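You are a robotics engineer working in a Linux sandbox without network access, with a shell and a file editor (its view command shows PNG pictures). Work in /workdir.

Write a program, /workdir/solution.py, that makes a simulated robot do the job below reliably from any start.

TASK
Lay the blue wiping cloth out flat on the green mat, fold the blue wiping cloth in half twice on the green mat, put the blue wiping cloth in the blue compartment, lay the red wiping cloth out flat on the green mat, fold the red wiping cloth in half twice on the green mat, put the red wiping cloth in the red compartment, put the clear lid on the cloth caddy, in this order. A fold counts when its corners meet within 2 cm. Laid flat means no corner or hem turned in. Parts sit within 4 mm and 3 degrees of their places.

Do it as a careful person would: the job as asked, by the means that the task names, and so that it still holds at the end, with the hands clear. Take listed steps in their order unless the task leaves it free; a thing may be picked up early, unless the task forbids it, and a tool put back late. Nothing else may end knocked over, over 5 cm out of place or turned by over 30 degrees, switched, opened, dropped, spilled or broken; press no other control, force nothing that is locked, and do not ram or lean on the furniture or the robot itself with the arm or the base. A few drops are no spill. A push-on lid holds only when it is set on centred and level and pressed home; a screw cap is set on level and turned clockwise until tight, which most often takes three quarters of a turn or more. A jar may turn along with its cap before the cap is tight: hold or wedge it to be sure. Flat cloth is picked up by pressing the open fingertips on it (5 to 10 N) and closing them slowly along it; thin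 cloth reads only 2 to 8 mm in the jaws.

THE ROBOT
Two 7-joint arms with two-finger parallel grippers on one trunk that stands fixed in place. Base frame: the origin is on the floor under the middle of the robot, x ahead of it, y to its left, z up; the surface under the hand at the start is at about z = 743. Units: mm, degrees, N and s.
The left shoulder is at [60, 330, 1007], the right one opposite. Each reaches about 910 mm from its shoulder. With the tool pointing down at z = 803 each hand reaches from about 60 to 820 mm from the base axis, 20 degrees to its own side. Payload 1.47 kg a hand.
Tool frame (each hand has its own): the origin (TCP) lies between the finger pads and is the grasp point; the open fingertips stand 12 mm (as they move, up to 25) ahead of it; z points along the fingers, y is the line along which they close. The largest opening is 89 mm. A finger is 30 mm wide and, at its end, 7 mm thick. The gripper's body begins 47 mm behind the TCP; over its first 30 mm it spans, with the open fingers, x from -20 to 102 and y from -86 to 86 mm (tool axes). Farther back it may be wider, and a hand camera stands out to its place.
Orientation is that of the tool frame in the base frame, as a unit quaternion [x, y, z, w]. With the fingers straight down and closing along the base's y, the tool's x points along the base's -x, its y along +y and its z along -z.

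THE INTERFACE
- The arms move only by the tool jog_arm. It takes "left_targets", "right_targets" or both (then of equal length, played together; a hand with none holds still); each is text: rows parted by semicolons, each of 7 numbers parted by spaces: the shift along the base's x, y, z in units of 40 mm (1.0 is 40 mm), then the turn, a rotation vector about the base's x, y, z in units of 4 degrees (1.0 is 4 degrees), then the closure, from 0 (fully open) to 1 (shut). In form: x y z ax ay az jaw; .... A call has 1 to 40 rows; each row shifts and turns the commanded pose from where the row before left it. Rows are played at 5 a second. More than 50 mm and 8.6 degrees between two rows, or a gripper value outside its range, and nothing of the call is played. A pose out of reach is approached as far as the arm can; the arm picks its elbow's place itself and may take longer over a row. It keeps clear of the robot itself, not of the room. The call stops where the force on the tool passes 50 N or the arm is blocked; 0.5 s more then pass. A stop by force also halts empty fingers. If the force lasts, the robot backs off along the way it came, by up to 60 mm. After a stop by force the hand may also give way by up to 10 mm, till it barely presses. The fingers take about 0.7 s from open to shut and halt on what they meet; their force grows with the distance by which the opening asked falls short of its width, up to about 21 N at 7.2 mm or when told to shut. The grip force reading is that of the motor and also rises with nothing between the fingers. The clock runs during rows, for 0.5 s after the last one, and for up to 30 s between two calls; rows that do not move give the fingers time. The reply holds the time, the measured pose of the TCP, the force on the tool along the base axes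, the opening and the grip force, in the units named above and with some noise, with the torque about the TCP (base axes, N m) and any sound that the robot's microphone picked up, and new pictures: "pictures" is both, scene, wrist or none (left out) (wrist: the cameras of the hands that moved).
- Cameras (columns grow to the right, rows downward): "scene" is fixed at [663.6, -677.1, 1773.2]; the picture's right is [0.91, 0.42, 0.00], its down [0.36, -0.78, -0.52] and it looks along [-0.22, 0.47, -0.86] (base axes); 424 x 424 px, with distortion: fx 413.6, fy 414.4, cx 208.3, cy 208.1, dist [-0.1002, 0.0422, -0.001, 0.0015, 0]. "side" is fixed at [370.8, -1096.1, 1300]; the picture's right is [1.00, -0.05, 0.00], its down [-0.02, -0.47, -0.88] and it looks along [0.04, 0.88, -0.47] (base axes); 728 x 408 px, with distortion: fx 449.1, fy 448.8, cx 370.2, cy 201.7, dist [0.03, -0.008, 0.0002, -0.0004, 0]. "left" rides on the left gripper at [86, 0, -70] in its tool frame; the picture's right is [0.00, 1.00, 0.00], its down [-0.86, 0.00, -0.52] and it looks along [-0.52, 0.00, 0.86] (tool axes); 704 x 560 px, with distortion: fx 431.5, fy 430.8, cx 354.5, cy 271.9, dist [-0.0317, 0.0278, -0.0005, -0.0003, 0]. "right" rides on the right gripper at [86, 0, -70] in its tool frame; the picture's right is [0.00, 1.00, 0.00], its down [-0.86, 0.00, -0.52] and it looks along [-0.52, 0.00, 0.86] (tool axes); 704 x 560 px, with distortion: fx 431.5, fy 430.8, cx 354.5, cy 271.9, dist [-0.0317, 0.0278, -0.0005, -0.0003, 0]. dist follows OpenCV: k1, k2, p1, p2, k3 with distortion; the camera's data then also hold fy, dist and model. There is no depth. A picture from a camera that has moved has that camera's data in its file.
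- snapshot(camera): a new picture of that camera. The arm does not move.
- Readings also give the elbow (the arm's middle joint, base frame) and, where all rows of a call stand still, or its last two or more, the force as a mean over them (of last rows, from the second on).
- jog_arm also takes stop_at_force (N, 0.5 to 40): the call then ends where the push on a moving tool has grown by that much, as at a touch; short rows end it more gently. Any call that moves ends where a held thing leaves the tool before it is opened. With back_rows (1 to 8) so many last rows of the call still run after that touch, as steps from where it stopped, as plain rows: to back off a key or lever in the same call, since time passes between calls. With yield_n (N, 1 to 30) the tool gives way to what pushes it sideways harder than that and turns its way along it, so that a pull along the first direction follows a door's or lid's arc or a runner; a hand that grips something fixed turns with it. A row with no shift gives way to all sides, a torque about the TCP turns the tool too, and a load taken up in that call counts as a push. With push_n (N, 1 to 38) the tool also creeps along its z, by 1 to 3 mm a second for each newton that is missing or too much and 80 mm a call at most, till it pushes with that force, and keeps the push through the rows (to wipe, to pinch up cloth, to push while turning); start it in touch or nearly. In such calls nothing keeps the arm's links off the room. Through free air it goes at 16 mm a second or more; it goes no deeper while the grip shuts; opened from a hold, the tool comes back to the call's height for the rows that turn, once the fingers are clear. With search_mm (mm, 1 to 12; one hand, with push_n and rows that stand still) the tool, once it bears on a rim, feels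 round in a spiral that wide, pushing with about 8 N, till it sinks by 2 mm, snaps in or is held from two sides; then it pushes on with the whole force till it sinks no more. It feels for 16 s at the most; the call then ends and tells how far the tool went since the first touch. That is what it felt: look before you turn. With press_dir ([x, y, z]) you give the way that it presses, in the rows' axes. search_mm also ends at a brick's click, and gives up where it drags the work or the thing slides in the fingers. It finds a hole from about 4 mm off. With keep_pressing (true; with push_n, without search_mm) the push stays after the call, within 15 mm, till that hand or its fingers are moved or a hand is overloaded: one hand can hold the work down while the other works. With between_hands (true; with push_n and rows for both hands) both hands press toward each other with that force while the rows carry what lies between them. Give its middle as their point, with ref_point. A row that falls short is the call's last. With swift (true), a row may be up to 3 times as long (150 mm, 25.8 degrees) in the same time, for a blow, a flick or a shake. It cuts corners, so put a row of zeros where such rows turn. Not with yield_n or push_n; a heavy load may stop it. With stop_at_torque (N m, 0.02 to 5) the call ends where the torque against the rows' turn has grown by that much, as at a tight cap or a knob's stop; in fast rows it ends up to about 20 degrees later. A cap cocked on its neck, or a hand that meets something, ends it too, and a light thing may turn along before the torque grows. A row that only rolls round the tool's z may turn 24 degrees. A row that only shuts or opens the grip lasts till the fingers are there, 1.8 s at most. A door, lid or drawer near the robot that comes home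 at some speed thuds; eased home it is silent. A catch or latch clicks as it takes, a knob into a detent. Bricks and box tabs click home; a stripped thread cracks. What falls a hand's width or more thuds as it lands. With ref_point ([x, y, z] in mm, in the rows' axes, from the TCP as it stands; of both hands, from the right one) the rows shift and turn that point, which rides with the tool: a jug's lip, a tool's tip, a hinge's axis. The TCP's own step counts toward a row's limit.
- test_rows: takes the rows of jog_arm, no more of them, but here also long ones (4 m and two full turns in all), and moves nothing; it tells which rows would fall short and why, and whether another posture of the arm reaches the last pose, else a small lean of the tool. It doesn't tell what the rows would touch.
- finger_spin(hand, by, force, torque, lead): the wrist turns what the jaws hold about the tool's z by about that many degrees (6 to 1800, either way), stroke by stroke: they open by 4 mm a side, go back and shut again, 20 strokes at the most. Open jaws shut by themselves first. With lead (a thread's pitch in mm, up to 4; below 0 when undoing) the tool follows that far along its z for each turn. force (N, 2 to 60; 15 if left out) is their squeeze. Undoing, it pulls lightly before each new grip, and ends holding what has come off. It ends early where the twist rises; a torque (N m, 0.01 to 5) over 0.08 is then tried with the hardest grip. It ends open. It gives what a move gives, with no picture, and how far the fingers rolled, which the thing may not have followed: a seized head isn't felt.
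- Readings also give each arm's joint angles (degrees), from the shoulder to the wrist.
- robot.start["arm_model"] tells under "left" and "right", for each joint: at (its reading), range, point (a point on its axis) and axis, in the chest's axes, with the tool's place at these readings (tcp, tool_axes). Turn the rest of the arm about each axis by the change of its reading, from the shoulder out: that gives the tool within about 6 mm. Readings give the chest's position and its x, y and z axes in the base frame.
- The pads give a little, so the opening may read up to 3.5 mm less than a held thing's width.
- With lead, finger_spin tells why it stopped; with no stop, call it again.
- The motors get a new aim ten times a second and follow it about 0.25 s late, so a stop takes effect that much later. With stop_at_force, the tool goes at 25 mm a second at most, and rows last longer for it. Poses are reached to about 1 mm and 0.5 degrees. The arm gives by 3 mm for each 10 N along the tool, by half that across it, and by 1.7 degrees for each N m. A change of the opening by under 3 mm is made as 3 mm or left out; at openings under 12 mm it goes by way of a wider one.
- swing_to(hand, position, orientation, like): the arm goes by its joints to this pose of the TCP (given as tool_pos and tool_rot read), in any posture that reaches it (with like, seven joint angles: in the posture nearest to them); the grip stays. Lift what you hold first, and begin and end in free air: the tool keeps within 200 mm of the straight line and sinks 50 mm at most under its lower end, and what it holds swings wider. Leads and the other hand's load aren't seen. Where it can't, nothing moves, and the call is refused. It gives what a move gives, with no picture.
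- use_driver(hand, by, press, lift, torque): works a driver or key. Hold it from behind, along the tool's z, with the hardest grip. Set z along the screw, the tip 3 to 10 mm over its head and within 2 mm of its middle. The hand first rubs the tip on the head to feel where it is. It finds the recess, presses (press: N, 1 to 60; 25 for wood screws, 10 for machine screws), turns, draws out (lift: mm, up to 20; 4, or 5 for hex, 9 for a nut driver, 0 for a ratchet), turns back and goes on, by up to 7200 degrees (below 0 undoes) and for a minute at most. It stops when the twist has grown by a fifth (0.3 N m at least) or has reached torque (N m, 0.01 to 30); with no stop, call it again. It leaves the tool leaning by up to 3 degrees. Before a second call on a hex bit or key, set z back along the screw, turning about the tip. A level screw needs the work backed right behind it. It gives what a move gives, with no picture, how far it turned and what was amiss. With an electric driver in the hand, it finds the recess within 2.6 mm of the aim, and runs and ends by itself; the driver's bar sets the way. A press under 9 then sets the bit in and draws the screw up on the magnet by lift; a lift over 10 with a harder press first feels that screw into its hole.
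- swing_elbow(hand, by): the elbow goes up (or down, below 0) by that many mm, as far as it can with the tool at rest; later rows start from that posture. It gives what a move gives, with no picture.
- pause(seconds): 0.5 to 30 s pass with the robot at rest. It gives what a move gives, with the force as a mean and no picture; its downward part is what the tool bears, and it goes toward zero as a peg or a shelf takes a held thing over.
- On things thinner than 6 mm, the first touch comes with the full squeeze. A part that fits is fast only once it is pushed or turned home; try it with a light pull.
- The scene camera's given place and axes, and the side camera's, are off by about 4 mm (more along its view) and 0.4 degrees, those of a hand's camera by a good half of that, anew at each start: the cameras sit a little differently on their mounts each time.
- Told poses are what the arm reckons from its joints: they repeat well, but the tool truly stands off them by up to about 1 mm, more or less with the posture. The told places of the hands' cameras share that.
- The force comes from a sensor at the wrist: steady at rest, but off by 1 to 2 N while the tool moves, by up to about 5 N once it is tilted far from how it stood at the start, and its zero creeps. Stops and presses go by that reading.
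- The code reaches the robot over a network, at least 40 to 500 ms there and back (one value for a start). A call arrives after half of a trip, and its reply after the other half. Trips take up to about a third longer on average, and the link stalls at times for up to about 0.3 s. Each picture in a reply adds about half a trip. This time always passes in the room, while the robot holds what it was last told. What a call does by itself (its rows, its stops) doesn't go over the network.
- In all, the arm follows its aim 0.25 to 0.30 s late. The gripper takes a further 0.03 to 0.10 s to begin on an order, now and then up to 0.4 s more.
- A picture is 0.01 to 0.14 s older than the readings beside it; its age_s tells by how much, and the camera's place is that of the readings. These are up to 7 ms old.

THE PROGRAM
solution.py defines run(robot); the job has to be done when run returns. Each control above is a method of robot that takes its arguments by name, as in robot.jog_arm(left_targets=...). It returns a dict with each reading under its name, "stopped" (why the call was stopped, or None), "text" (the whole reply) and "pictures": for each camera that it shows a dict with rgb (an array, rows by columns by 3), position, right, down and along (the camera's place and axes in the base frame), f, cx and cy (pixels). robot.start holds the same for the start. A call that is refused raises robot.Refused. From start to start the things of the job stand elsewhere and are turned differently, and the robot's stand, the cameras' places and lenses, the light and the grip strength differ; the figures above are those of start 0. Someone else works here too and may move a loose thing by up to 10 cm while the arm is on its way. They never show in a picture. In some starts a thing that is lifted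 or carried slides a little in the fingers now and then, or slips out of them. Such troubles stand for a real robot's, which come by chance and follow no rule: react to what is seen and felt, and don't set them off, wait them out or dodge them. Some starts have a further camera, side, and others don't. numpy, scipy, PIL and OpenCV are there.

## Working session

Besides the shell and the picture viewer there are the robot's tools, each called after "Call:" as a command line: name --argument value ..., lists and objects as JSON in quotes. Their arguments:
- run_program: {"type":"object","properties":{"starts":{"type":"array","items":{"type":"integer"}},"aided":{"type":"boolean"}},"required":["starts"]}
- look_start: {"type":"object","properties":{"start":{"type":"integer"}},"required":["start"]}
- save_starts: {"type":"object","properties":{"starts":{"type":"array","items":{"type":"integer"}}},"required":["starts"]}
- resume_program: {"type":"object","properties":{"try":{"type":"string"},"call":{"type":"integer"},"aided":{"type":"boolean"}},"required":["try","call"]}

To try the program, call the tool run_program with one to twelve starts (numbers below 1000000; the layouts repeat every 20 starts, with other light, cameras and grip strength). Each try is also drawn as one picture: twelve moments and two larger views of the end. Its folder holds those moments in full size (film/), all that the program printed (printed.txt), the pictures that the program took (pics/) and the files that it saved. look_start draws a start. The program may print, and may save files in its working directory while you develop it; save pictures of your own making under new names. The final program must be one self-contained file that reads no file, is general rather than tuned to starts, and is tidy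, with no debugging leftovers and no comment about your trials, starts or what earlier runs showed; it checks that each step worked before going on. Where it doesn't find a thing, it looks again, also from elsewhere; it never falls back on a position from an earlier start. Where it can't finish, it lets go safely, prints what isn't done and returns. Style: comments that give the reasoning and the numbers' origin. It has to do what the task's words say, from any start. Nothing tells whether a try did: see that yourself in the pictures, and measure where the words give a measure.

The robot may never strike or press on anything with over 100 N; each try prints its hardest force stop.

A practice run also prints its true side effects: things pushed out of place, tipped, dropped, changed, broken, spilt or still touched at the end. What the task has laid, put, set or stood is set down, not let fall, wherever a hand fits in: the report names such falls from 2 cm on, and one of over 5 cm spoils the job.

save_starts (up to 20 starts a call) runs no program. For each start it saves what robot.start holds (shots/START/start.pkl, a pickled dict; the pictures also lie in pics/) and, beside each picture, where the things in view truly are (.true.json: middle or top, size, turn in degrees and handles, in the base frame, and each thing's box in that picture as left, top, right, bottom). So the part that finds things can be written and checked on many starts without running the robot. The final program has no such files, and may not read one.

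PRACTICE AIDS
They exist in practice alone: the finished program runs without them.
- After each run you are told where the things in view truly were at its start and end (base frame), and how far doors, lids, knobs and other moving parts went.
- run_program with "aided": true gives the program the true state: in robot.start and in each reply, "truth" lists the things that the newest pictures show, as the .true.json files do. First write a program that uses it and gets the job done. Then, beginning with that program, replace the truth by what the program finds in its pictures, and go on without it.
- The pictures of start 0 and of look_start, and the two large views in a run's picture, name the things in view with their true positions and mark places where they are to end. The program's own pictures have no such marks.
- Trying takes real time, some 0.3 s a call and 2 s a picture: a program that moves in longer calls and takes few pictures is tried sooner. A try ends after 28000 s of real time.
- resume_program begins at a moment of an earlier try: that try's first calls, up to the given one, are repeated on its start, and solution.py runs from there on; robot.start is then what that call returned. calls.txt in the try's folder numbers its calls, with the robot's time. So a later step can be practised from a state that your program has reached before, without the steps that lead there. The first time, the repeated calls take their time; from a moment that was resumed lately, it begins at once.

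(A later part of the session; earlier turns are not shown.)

View /workdir/t.png

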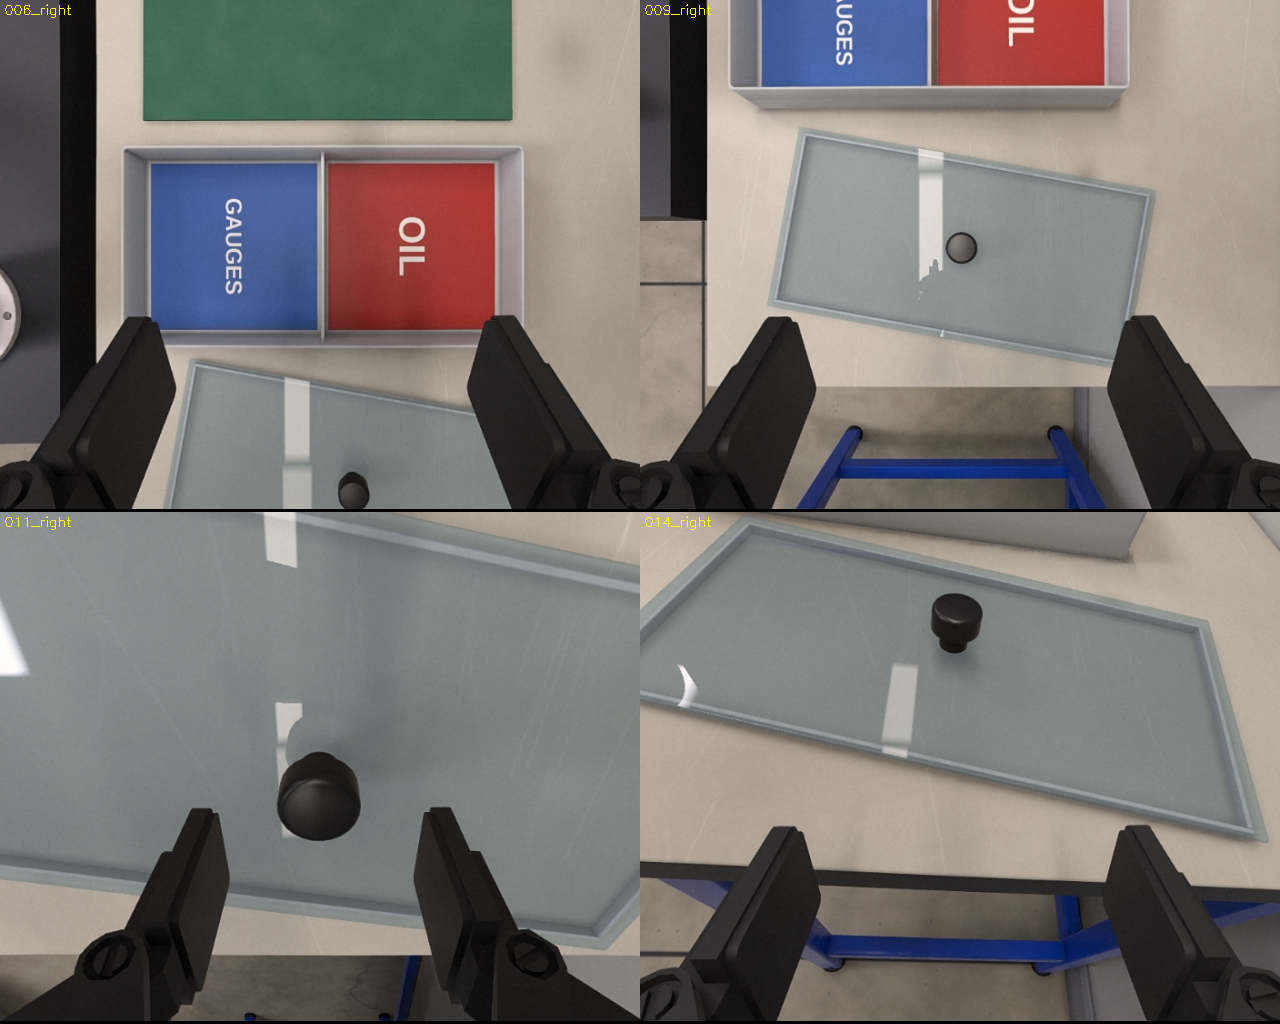

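```bash
cd /workdir; wc -l src/*.py dev/*.py; cat src/a_motion.py
```

```text
  271 src/a_motion.py
  220 src/b_vision.py
  119 src/c_cloth.py
  228 src/d_job.py
  134 dev/base.py
   29 dev/e1.py
   27 dev/e2.py
   10 dev/e3.py
   22 dev/e4.py
   28 dev/e5.py
   19 dev/e6.py
   27 dev/e7.py
   42 dev/e8.py
   54 dev/log.py
   31 dev/show.py
   12 dev/showk.py
   18 dev/t1.py
   21 dev/t2.py
    8 dev/t3.py
   16 dev/testcorn.py
   11 dev/tile.py
    5 dev/tops.py
   32 dev/vis.py
 1384 total
"""Lay out, fold twice and stow two wiping cloths, then put the lid on their caddy.

Units are mm, degrees and N, in the base frame. A pose is
[x, y, z of the shut fingertips, yaw, pitch, roll, opening].
"""
import cv2
import numpy as np
from scipy.spatial.transform import Rotation

HANDS = ("left", "right")
MAT_Z = 743.0       # top of the mat, as the task gives it
TABLE_Z = 740.0     # the mat is 3 mm thick
TRAVEL_Z = 840.0    # clears the caddy's rim (50 mm) and a crumpled cloth (60 mm)
TIP = 24.5          # shut fingertips ahead of the TCP
CAMERA = np.array([86.0, 0.0, -70.0 - TIP])  # hand camera from the fingertips, tool axes
LOOK_PITCH = 31.2   # the camera leans by this much, so this pitch points it straight down
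REACH = 632.0       # shoulder to wrist: the links add up to 649, less a margin
GIVE = 0.33         # mm that the arm gives along the tool for each N
# Yaws that joint 7 allows (its range is 350 degrees, the middle is not at yaw 0).
YAW_RANGE = {"left": (-15.0, 300.0), "right": (-300.0, 15.0)}
# Side by side the hands point their cameras the same way: facing cameras would meet.
PAIR_YAW = {"left": 90.0, "right": -270.0}


class Trouble(Exception):
    """A step did not work; the caller lets go, looks again and starts it anew."""


# ---------------------------------------------------------------- geometry

def unit(v):
    v = np.asarray(v, float)
    return v / max(np.linalg.norm(v), 1e-9)


def length(v):
    return float(np.linalg.norm(v))


def across(v):
    """v turned by 90 degrees in the table's plane."""
    return np.array([-v[1], v[0]])


def pose(xy, z, yaw, opening=0.0, pitch=0.0):
    return np.array([xy[0], xy[1], z, yaw, pitch, 0.0, opening], float)


def changed(p, by=(0, 0, 0), **fields):
    p = np.array(p, float)
    for name, value in fields.items():
        p[("x", "y", "z", "yaw", "pitch", "roll", "opening").index(name)] = value
    p[:3] += by
    return p


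FINGERS_DOWN = np.diag([-1.0, 1.0, -1.0])


def orientation(yaw, pitch, roll):
    return FINGERS_DOWN @ Rotation.from_euler("ZYX", [-yaw, pitch, roll], degrees=True).as_matrix()


def yaw_for(hand, ridge, near):
    """The yaw next to `near` that lays the fingers' width along the line `ridge`."""
    low, high = YAW_RANGE[hand]
    yaws = np.degrees(np.arctan2(ridge[1], ridge[0])) + 180.0 * np.arange(-3, 4)
    yaws = yaws[(yaws >= low) & (yaws <= high)]
    return float(yaws[np.argmin(abs(yaws - near))])


def tip_shortfall(opening):
    """How far open fingertips stand behind shut ones: they swing on 55 mm links."""
    return TIP + 30.0 - np.sqrt(55.0 ** 2 - (opening / 2 - 9.0) ** 2)


def hand_balls(tcp, axes, opening):
    """The hand as balls (centres, radii): fingers, body, camera, its strut, box, wrist."""
    half = opening / 2
    balls = np.array([
        [0, half + 6, 5, 19], [0, -half - 6, 5, 19], [0, half + 22, -40, 22],
        [0, -half - 22, -40, 22], [0, 22, -70, 40], [0, -22, -70, 40], [0, 0, -125, 52],
        [88, 0, -78, 22], [58, 0, -105, 14], [-48, 0, -95, 27], [0, 0, -185, 46],
        [0, 0, -245, 52], [0, 0, -280, 52]], float)
    return tcp + balls[:, :3] @ axes.T, balls[:, 3]


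# ---------------------------------------------------------------- motion

class Arms:
    """Turns poses into jog rows and keeps the two hands off each other."""

    def __init__(self, robot):
        self.robot = robot
        self.reading = dict(robot.start)
        self.shoulder = {h: np.array([60.0, 330.0 * s, 1007.0]) for h, s in zip(HANDS, (1, -1))}
        self.pose, self.aim = {}, {}
        for hand, side in zip(HANDS, (1, -1)):
            # Joint 7 reads about -135 at yaw 0; that tells which full turn the yaw is in.
            yaw = side * (self.reading[hand + "_joint angles"][6] + 135.0)
            width = self.width(hand)
            self.pose[hand] = pose((0, 0), 0, yaw, width if width > 12 else 0.0)
            self.resync(hand)

    def width(self, hand):
        return self.reading[hand + "_grip_width"]

    def force(self, hand):
        return np.array(self.reading[hand + "_contact_force"], float)

    def axes(self, hand):
        return Rotation.from_quat(self.reading[hand + "_tool_rot"]).as_matrix()

    def tip(self, hand):
        return np.array(self.reading[hand + "_tool_pos"]) + TIP * self.axes(hand)[:, 2]

    def resync(self, hand):
        """After a stop the rows go on from where the hand is, not from where it was sent."""
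        axes, force, p = self.axes(hand), self.force(hand), self.pose[hand]
        p[:3] = self.tip(hand) - GIVE / 2 * (force + axes[:, 2] * (force @ axes[:, 2]))
        turn, p[4], p[5] = Rotation.from_matrix(FINGERS_DOWN @ axes).as_euler("ZYX", degrees=True)
        p[3] += (-turn - p[3] + 180) % 360 - 180
        self.aim[hand] = (p[:3] - TIP * axes[:, 2], axes)

    def stretch_of(self, hand, tip, axes):
        """Shoulder to wrist. The wrist lies 247 behind the TCP and 76 off the tool's axis."""
        v = self.shoulder[hand] - (tip - (TIP + 247.0) * axes[:, 2])
        along = v @ axes[:, 2]
        return np.hypot(along, np.sqrt(max(v @ v - along ** 2, 0.0)) - 76.0)

    def reaches(self, hand, xy):
        """Whether the hand gets to the table there with its fingers straight down."""
        away = length(np.asarray(xy) - self.shoulder[hand][:2])
        return away > 170 and self.stretch_of(hand, np.array([*xy, MAT_Z]), FINGERS_DOWN) <= REACH

    def frame(self, hand, p):
        """TCP and axes of a pose. Beyond the reach, the fingers lean outward to get there."""
        axes = orientation(*p[3:6])
        if self.stretch_of(hand, p[:3], axes) > REACH:
            hinge = np.cross(unit([*(p[:2] - self.shoulder[hand][:2]), 0]), [0, 0, 1])
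            low, high = 0.0, np.radians(50)
            for _ in range(9):
                lean = (low + high) / 2
                leant = Rotation.from_rotvec(hinge * lean).as_matrix() @ axes
                low, high = (lean, high) if self.stretch_of(hand, p[:3], leant) > REACH else (low, lean)
            axes = leant
        return p[:3] - TIP * axes[:, 2], axes

    def gap(self, poses):
        """Free space between the hands; a hand that is not named stays where it is."""
        both = {**self.pose, **poses}
        (a, ra), (b, rb) = (hand_balls(*self.frame(h, both[h]), both[h][6]) for h in HANDS)
        return float((np.linalg.norm(a[:, None] - b, axis=2) - ra[:, None] - rb).min())

    def plan(self, ways, step, hold):
        """Rows (one pose for each hand) through the waypoints, `step` mm apart at most."""
        ways = {h: np.atleast_2d(np.array(w, float)) for h, w in ways.items()}
        rows, at = [], {h: self.pose[h] for h in ways}
        for i in range(max(map(len, ways.values()))):
            to = {h: w[min(i, len(w) - 1)] for h, w in ways.items()}
            count = 1
            for h in ways:
                lean = [Rotation.from_matrix(self.frame(h, p)[1] @ orientation(*p[3:6]).T)
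                        for p in (at[h], to[h])]
                turn = length((to[h] - at[h])[3:6]) + 1.5 * np.degrees((lean[0] * lean[1].inv()).magnitude())
                # A row may be 50 mm and 8.6 degrees long.
                count = max(count, length((to[h] - at[h])[:3]) / step, turn / 8.0)
            count = int(np.ceil(count - 1e-6))
            rows += [{h: at[h] + (to[h] - at[h]) * k / count for h in ways} for k in range(1, count + 1)]
            at = to
        return rows + [at] * hold

    def is_clear(self, rows):
        limit = min(6.0, self.gap({}) - 1.0)
        return all(self.gap(row) >= limit for row in rows)

    def jog_rows(self, rows):
        """Rows as numbers for jog_arm, with the frames they lead to; long ones are split."""
        out, aim = [], dict(self.aim)
        for row in rows:
            goal = {h: self.frame(h, p) for h, p in row.items()}
            steps = {h: (tcp - aim[h][0], Rotation.from_matrix(axes @ aim[h][1].T).as_rotvec(degrees=True))
                     for h, (tcp, axes) in goal.items()}
            parts = int(max(max(length(s) / 49.5, length(t) / 8.5) for s, t in steps.values())) + 1
            numbers = {h: [*(s / 40 / parts), *(t / 4 / parts), np.clip(1 - row[h][6] / 89, 0, 1)]
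                       for h, (s, t) in steps.items()}
            for k in range(1, parts + 1):
                frames = {h: (aim[h][0] + s * k / parts,
                              Rotation.from_rotvec(t * k / parts, degrees=True).as_matrix() @ aim[h][1])
                          for h, (s, t) in steps.items()}
                out.append((row, numbers, frames))
            aim.update(goal)
        return out

    def move(self, ways, step=44.0, hold=0, **options):
        """Play the waypoints of one hand or both. Returns whether a touch ended the call."""
        rows = self.plan(ways, step, hold)
        if not self.is_clear(rows):
            raise Trouble("the hands would touch each other")
        rows = self.jog_rows(rows)
        for first in range(0, len(rows), 40):
            part = rows[first:first + 40]
            targets = {h + "_targets": ";".join(" ".join("%.5f" % v for v in numbers[h])
                                                for _, numbers, _ in part) for h in ways}
            reply = self.robot.jog_arm(**targets, **options)
            self.reading.update(reply)
            astray = False
            for h in ways:
                self.pose[h], self.aim[h] = part[-1][0][h].copy(), part[-1][2][h]
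                turned = np.degrees(Rotation.from_matrix(self.axes(h) @ self.aim[h][1].T).magnitude())
                off = length(self.tip(h) - self.pose[h][:3]) - GIVE * length(self.force(h))
                if reply["stopped"] or off > 6 or turned > 4:
                    self.resync(h)
                    astray = astray or off > 15 or turned > 20
            if reply["stopped"] and "stop_at_force" in options:
                return True
            if reply["stopped"] or astray:
                raise Trouble(reply["stopped"] or "an arm fell short of its way")
        return False

    def shift(self, hands, by=(0, 0, 0), step=44.0, hold=0, **fields):
        self.move({h: changed(self.pose[h], by, **fields) for h in hands}, step, hold)

    def spin(self, hand, yaw):
        """Turn an empty upright hand on the spot: rows that only roll may be 24 degrees."""
        p = self.pose[hand]
        count = int(abs(yaw - p[3]) / 23) + 1
        rows = [{hand: changed(p, yaw=y)} for y in np.linspace(p[3], yaw, count + 1)[1:]]
        upright = self.aim[hand][1][2, 2] < -0.9999 and self.frame(hand, p)[1][2, 2] < -0.9999
        if upright and self.is_clear(rows):
            row = "0 0 0 0 0 %.5f %.5f" % ((yaw - p[3]) / count / 4, np.clip(1 - p[6] / 89, 0, 1))
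            turn = Rotation.from_euler("z", yaw - p[3], degrees=True).as_matrix()
            self.reading.update(self.robot.jog_arm(**{hand + "_targets": ";".join([row] * count)}))
            self.pose[hand], self.aim[hand] = rows[-1][hand], (self.aim[hand][0], turn @ self.aim[hand][1])
            if self.reading["stopped"] or length(self.axes(hand) - self.aim[hand][1]) > 0.1:
                self.resync(hand)

    def travel(self, goals):
        """Take empty hands to their goals over everything on the table."""
        low = [h for h in goals if self.pose[h][2] < TRAVEL_Z - 15]
        if low and any(abs(goals[h][3] - self.pose[h][3]) > 110 for h in low):
            self.shift(low, z=TRAVEL_Z)
        for h, goal in goals.items():
            if abs(goal[3] - self.pose[h][3]) > 110:
                self.spin(h, goal[3])

        def way(h):
            here, goal = self.pose[h], goals[h]
            points = [changed(here, z=TRAVEL_Z)] if here[2] < TRAVEL_Z - 15 else []
            return points + ([changed(goal, z=TRAVEL_Z)] if goal[2] < TRAVEL_Z - 15 else []) + [goal]

        if self.is_clear(self.plan({h: way(h) for h in goals}, 46.0, 0)):
            self.move({h: way(h) for h in goals}, 46.0)
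            return
        # One after the other, beginning with the hand that has its way free.
        for h in sorted(goals, key=lambda h: not self.is_clear(self.plan({h: way(h)}, 46.0, 0))):
            self.move({h: way(h)}, 46.0)

    def picture(self, camera):
        reply = self.robot.snapshot(camera=camera)
        self.reading.update(reply)
        shot = dict(reply["pictures"][camera])
        if camera in HANDS:
            shot["hand"] = (self.tip(camera), self.axes(camera), self.width(camera))
        return shot


def look_pose(xy, height, yaw):
    """Puts the hand's camera `height` over xy, looking straight down past open fingers."""
    tip = np.array([*xy, MAT_Z + height]) - orientation(yaw, LOOK_PITCH, 0) @ CAMERA
    return pose(tip, tip[2], yaw, 89.0, LOOK_PITCH)
```

```bash
cd /workdir; cat src/b_vision.py
```

```text
# ---------------------------------------------------------------- vision

SIDE = 272.0        # a cloth's side, measured on one that lies flat
CELL = SIDE / 4     # its white stripes part it into 4 by 4 squares


def project(shot, points):
    """Pixels of base-frame points; points that the lens model cannot place get -9."""
    d = np.asarray(points, float) - shot["position"]
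    depth = d @ shot["along"]
    x, y = d @ shot["right"] / np.maximum(depth, 1), d @ shot["down"] / np.maximum(depth, 1)
    k1, k2, p1, p2, k3 = shot.get("dist", np.zeros(5))
    r = x * x + y * y
    gain = 1 + r * (k1 + r * (k2 + r * k3))
    u = shot["cx"] + shot["f"] * (x * gain + 2 * p1 * x * y + p2 * (r + 2 * x * x))
    v = shot["cy"] + shot.get("fy", shot["f"]) * (y * gain + p1 * (r + 2 * y * y) + 2 * p2 * x * y)
    return np.where(((depth < 1) | (r > 1.6))[..., None], -9.0, np.stack([u, v], -1))


def rays(shot, pixels):
    """Base-frame directions of pixels."""
    lens = np.array([[shot["f"], 0, shot["cx"]], [0, shot.get("fy", shot["f"]), shot["cy"]], [0, 0, 1]])
    flat = cv2.undistortPoints(np.asarray(pixels, float).reshape(-1, 1, 2), lens,
                               np.asarray(shot.get("dist", np.zeros(5)), float))[:, 0]
    return shot["along"] + flat[:, :1] * shot["right"] + flat[:, 1:] * shot["down"]


def finger_mask(shot):
    """The part of a hand camera's picture that its own fingers cover."""
    mask = np.zeros(shot["rgb"].shape[:2], np.uint8)
    if "hand" in shot:
        tip, axes, opening = shot["hand"]
        end = 2 - tip_shortfall(opening)
        for side in (1, -1):
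            # 30 mm wide, and thicker toward the knuckle than the 7 mm at the end.
            box = [[x, side * (opening / 2 + y), z] for x in (-17, 17)
                   for y, z in ((-2, end), (10, end), (-2, -62), (34, -62), (18, end - 25))]
            d = (tip + np.array(box) @ axes.T) - shot["position"]
            pixels = np.stack([d @ shot["right"], d @ shot["down"]], 1) / (d @ shot["along"])[:, None]
            pixels = pixels * shot["f"] + [shot["cx"], shot["cy"]]
            cv2.fillConvexPoly(mask, cv2.convexHull(pixels.astype(np.int32)), 1)
    return mask


def colour_mask(rgb, colour):
    """Ratios of the channels, so that shade and exposure drop out."""
    r, g, b = (cv2.GaussianBlur(rgb.astype(np.float32), (0, 0), 0.7) + 2).transpose(2, 0, 1)
    if colour == "blue":
        return (b > 1.4 * r) & (b > 1.13 * g) & (b > 28)
    if colour == "red":
        # Green no higher than a little over blue keeps orange things out.
        return (r > 1.6 * g) & (r > 1.5 * b) & (g < 1.6 * b) & (r > 32)
    return (g > 1.25 * r) & (g > 1.08 * b) & (g > 20)


def disc(size):
    return cv2.getStructuringElement(cv2.MORPH_ELLIPSE, (size, size))


class TopView:
    """A picture laid onto a level plane, one pixel a millimetre, indexed [x, y]."""

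    def __init__(self, shot, centre, half=(330, 380), z=MAT_Z + 1.5):
        self.shot = shot
        self.origin = np.round(np.asarray(centre, float) - half)
        x, y = np.meshgrid(*(self.origin[i] + np.arange(2 * half[i]) for i in (0, 1)), indexing="ij")
        pixels = project(shot, np.stack([x, y, np.full_like(x, z)], -1)).astype(np.float32)
        self.rgb = cv2.remap(shot["rgb"], pixels, None, cv2.INTER_LINEAR)
        free = 1 - finger_mask(shot)
        free[:1], free[-1:], free[:, :1], free[:, -1:] = 0, 0, 0, 0
        self.seen = cv2.remap(free, pixels, None, cv2.INTER_NEAREST)
        self.seen[:1], self.seen[-1:], self.seen[:, :1], self.seen[:, -1:] = 0, 0, 0, 0
        # Stripes and hems are near grey, the cloth between them is not.
        smooth = cv2.GaussianBlur(self.rgb.astype(np.float32), (0, 0), 0.8) + 2
        self.greyness = smooth.min(2) / smooth.max(2)

    def sample(self, layer, points):
        index = (np.asarray(points, float) - self.origin).astype(np.float32)
        flat = index.reshape(1, -1, 2)[..., ::-1].copy()
        return cv2.remap(layer.astype(np.float32), flat, None, cv2.INTER_LINEAR).reshape(index.shape[:-1])

    def patches(self, mask, least=1500):
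        """The connected parts of a mask with their holes filled, largest first."""
        mask = cv2.morphologyEx(mask.astype(np.uint8) & self.seen, cv2.MORPH_OPEN, disc(3))
        mask = cv2.morphologyEx(mask, cv2.MORPH_CLOSE, disc(11))  # bridges the 5 mm stripes
        found = cv2.findContours(mask, cv2.RETR_EXTERNAL, cv2.CHAIN_APPROX_NONE)[0]
        found = sorted((c for c in found if cv2.contourArea(c) >= least), key=cv2.contourArea)
        return [Patch(self, c) for c in found[::-1]]

    def cloths(self, colour):
        body = colour_mask(self.rgb, colour)
        green = colour_mask(self.rgb, "green")
        # A pale hem shows only against the mat: it is what lies between the two colours.
        near = [cv2.dilate(m.astype(np.uint8), disc(13)) > 0 for m in (body, green)]
        table = cv2.morphologyEx((~body & ~green).astype(np.uint8), cv2.MORPH_OPEN, disc(13)) > 0
        return self.patches(body | (near[0] & near[1] & ~green & ~table))


class Patch:
    """An outline in a top view. It runs anticlockwise, so the inside is on its left."""

    def __init__(self, view, contour):
        self.view = view
        self.mask = np.zeros(view.seen.shape, np.uint8)
        cv2.drawContours(self.mask, [contour], -1, 1, -1)
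        self.area = float(self.mask.sum())
        self.centre = np.argwhere(self.mask).mean(0) + view.origin
        points = contour[:, 0, ::-1].astype(float) + view.origin
        if np.sum(points[:, 0] * np.roll(points[:, 1], -1) - points[:, 1] * np.roll(points[:, 0], -1)) < 0:
            points = points[::-1]
        # Smoothed over the pixel steps, with a point each millimetre.
        points = sum(np.roll(points, k, 0) for k in range(-2, 3)) / 5
        run = np.concatenate([[0], np.cumsum(np.linalg.norm(np.diff(points, axis=0), axis=1))])
        self.outline = np.stack([np.interp(np.arange(run[-1]), run, points[:, i]) for i in (0, 1)], 1)
        self.hidden = view.sample(cv2.erode(view.seen, disc(9)), self.outline) < 0.5
        self.whole = self.hidden.sum() < 12

    def box(self):
        """Smallest rectangle round it: centre, the axis nearest to x, size along and across that."""
        centre, size, angle = cv2.minAreaRect(self.outline.astype(np.float32))
        axis, size = np.array([np.cos(np.radians(angle)), np.sin(np.radians(angle))]), np.array(size)
        if abs(axis[0]) < abs(axis[1]):
            axis, size = across(axis), size[::-1]
        return np.array(centre), axis * np.sign(axis[0]), size

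    def square(self):
        """Corners of a four-sided patch, where its sides meet: near left, far left, far right, near right."""
        centre, axis, size = self.box()
        local = (self.outline - centre) @ np.stack([axis, across(axis)], 1) / (size / 2)
        sides = []
        for k, sign in ((0, -1), (1, 1), (0, 1), (1, -1)):
            points = self.outline[(sign * local[:, k] > 0.6) & (abs(local[:, 1 - k]) < 0.8)]
            sides.append(fit_line(points)[:2] if len(points) > 10 else
                         (centre + sign * size[k] / 2 * (axis, across(axis))[k], (across(axis), axis)[k]))
        return np.array([crossing(*sides[k], *sides[(k + 1) % 4]) for k in range(4)])

    def stretch(self, first, last):
        return self.outline[np.arange(first, last, 1 if last > first else -1) % len(self.outline)]

    def first_stripe(self, start, along, inward):
        """How far along an edge the first stripe crosses it, or None."""
        far, deep = np.arange(12.0, CELL + 22), np.arange(9.0, 34.0, 3.0)
        points = start + far[:, None, None] * along + deep[:, None] * inward
        inside = self.view.sample(cv2.erode(self.mask, disc(7)), points) > 0.9
        grey = self.view.sample(self.view.greyness, points)
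        if inside.sum() < 60:
            return None
        rise = np.where(inside, grey - np.percentile(grey[inside], 30), 0)
        hits = [far[np.argmax(line > 0.17)] + 2 for line in rise.T if (line > 0.17).any()]
        return float(np.median(hits)) if len(hits) > len(deep) / 2 else None

    def corners(self):
        """The outline's sharp outward bends."""
        ahead, behind = (np.roll(self.outline, k, 0) - self.outline for k in (-22, 22))
        angle = np.degrees(np.arctan2(ahead[:, 0] * behind[:, 1] - ahead[:, 1] * behind[:, 0],
                                      (ahead * behind).sum(1))) % 360
        least = np.min([np.roll(angle, k) for k in range(-20, 21)], 0)
        return [Corner(self, i) for i in np.flatnonzero((angle == least) & (angle < 135))
                if not self.hidden[i]]

    def free_edges(self):
        """Pairs of own corners with a straight edge of full length between them, best first."""
        corners = [c for c in self.corners() if c.doubt < 6.5]
        pairs = []
        for a, b in zip(corners, corners[1:] + corners[:1]):
            line = b.place - a.place
            if abs(length(line) - SIDE) < 20:
                between = self.stretch(a.index, a.index + (b.index - a.index) % len(self.outline))
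                bow = abs((between - a.place) @ across(unit(line))).max()
                if bow < 16:
                    pairs.append((a.doubt + b.doubt + bow / 4, a, b))
        return [pair[1:] for pair in sorted(pairs, key=lambda pair: pair[0])]

    def foothold(self, wish, ridge, opening, room=24):
        """The place nearest to `wish` where both open fingertips stand on the cloth."""
        shifts = np.mgrid[-room:room + 1:2, -room:room + 1:2].reshape(2, -1).T
        shifts = shifts[np.argsort(np.linalg.norm(shifts, axis=1))]
        cover = []
        for side in (1, -1):
            sole = [u * ridge + side * (opening / 2 + v) * across(ridge)
                    for u in np.linspace(-14, 14, 8) for v in (1, 4, 7)]
            cover.append(self.view.sample(self.mask, wish + shifts[:, None] + np.array(sole)).mean(1))
        cover = np.minimum(*cover)
        return wish + shifts[np.argmax(cover >= min(0.85, cover.max()))]


def fit_line(points):
    """Middle, direction (first to last) and scatter of points."""
    middle = points.mean(0)
    way = np.linalg.svd(points - middle, full_matrices=False)[2][0]
    return middle, way * np.sign(way @ (points[-1] - points[0])), float(np.std((points - middle) @ across(way)))


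def crossing(a, way_a, b, way_b):
    return a + way_a * np.linalg.lstsq(np.stack([way_a, -way_b], 1), b - a, rcond=None)[0][0]


class Corner:
    """A bend of a cloth's outline, and how much it looks like one of the cloth's own corners."""

    def __init__(self, patch, index):
        self.index = index
        self.place = patch.outline[index]
        (a, self.ahead, rough_a), (b, self.behind, rough_b) = (
            fit_line(patch.stretch(index + 6 * s, index + 48 * s)) for s in (1, -1))
        self.angle = np.degrees(np.arccos(np.clip(self.ahead @ self.behind, -1, 1)))
        self.inward = unit(self.ahead + self.behind)
        self.blunt = 0.0
        if 40 < self.angle < 140:
            meet = crossing(a, self.ahead, b, self.behind)
            self.blunt = length(meet - self.place)
            if self.blunt < 8:
                self.place = meet
        # An own corner is square and straight, and its two stripes lie one cell in.
        self.stripes = (patch.first_stripe(self.place, self.ahead, across(self.ahead)),
                        patch.first_stripe(self.place, self.behind, -across(self.behind)))
        self.doubt = (abs(self.angle - 90) / 12 + (rough_a + rough_b) / 2 + max(0.0, self.blunt - 3) / 3
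                      + sum(1.5 if s is None else min(abs(s - CELL) / 10, 3.0) for s in self.stripes))
```

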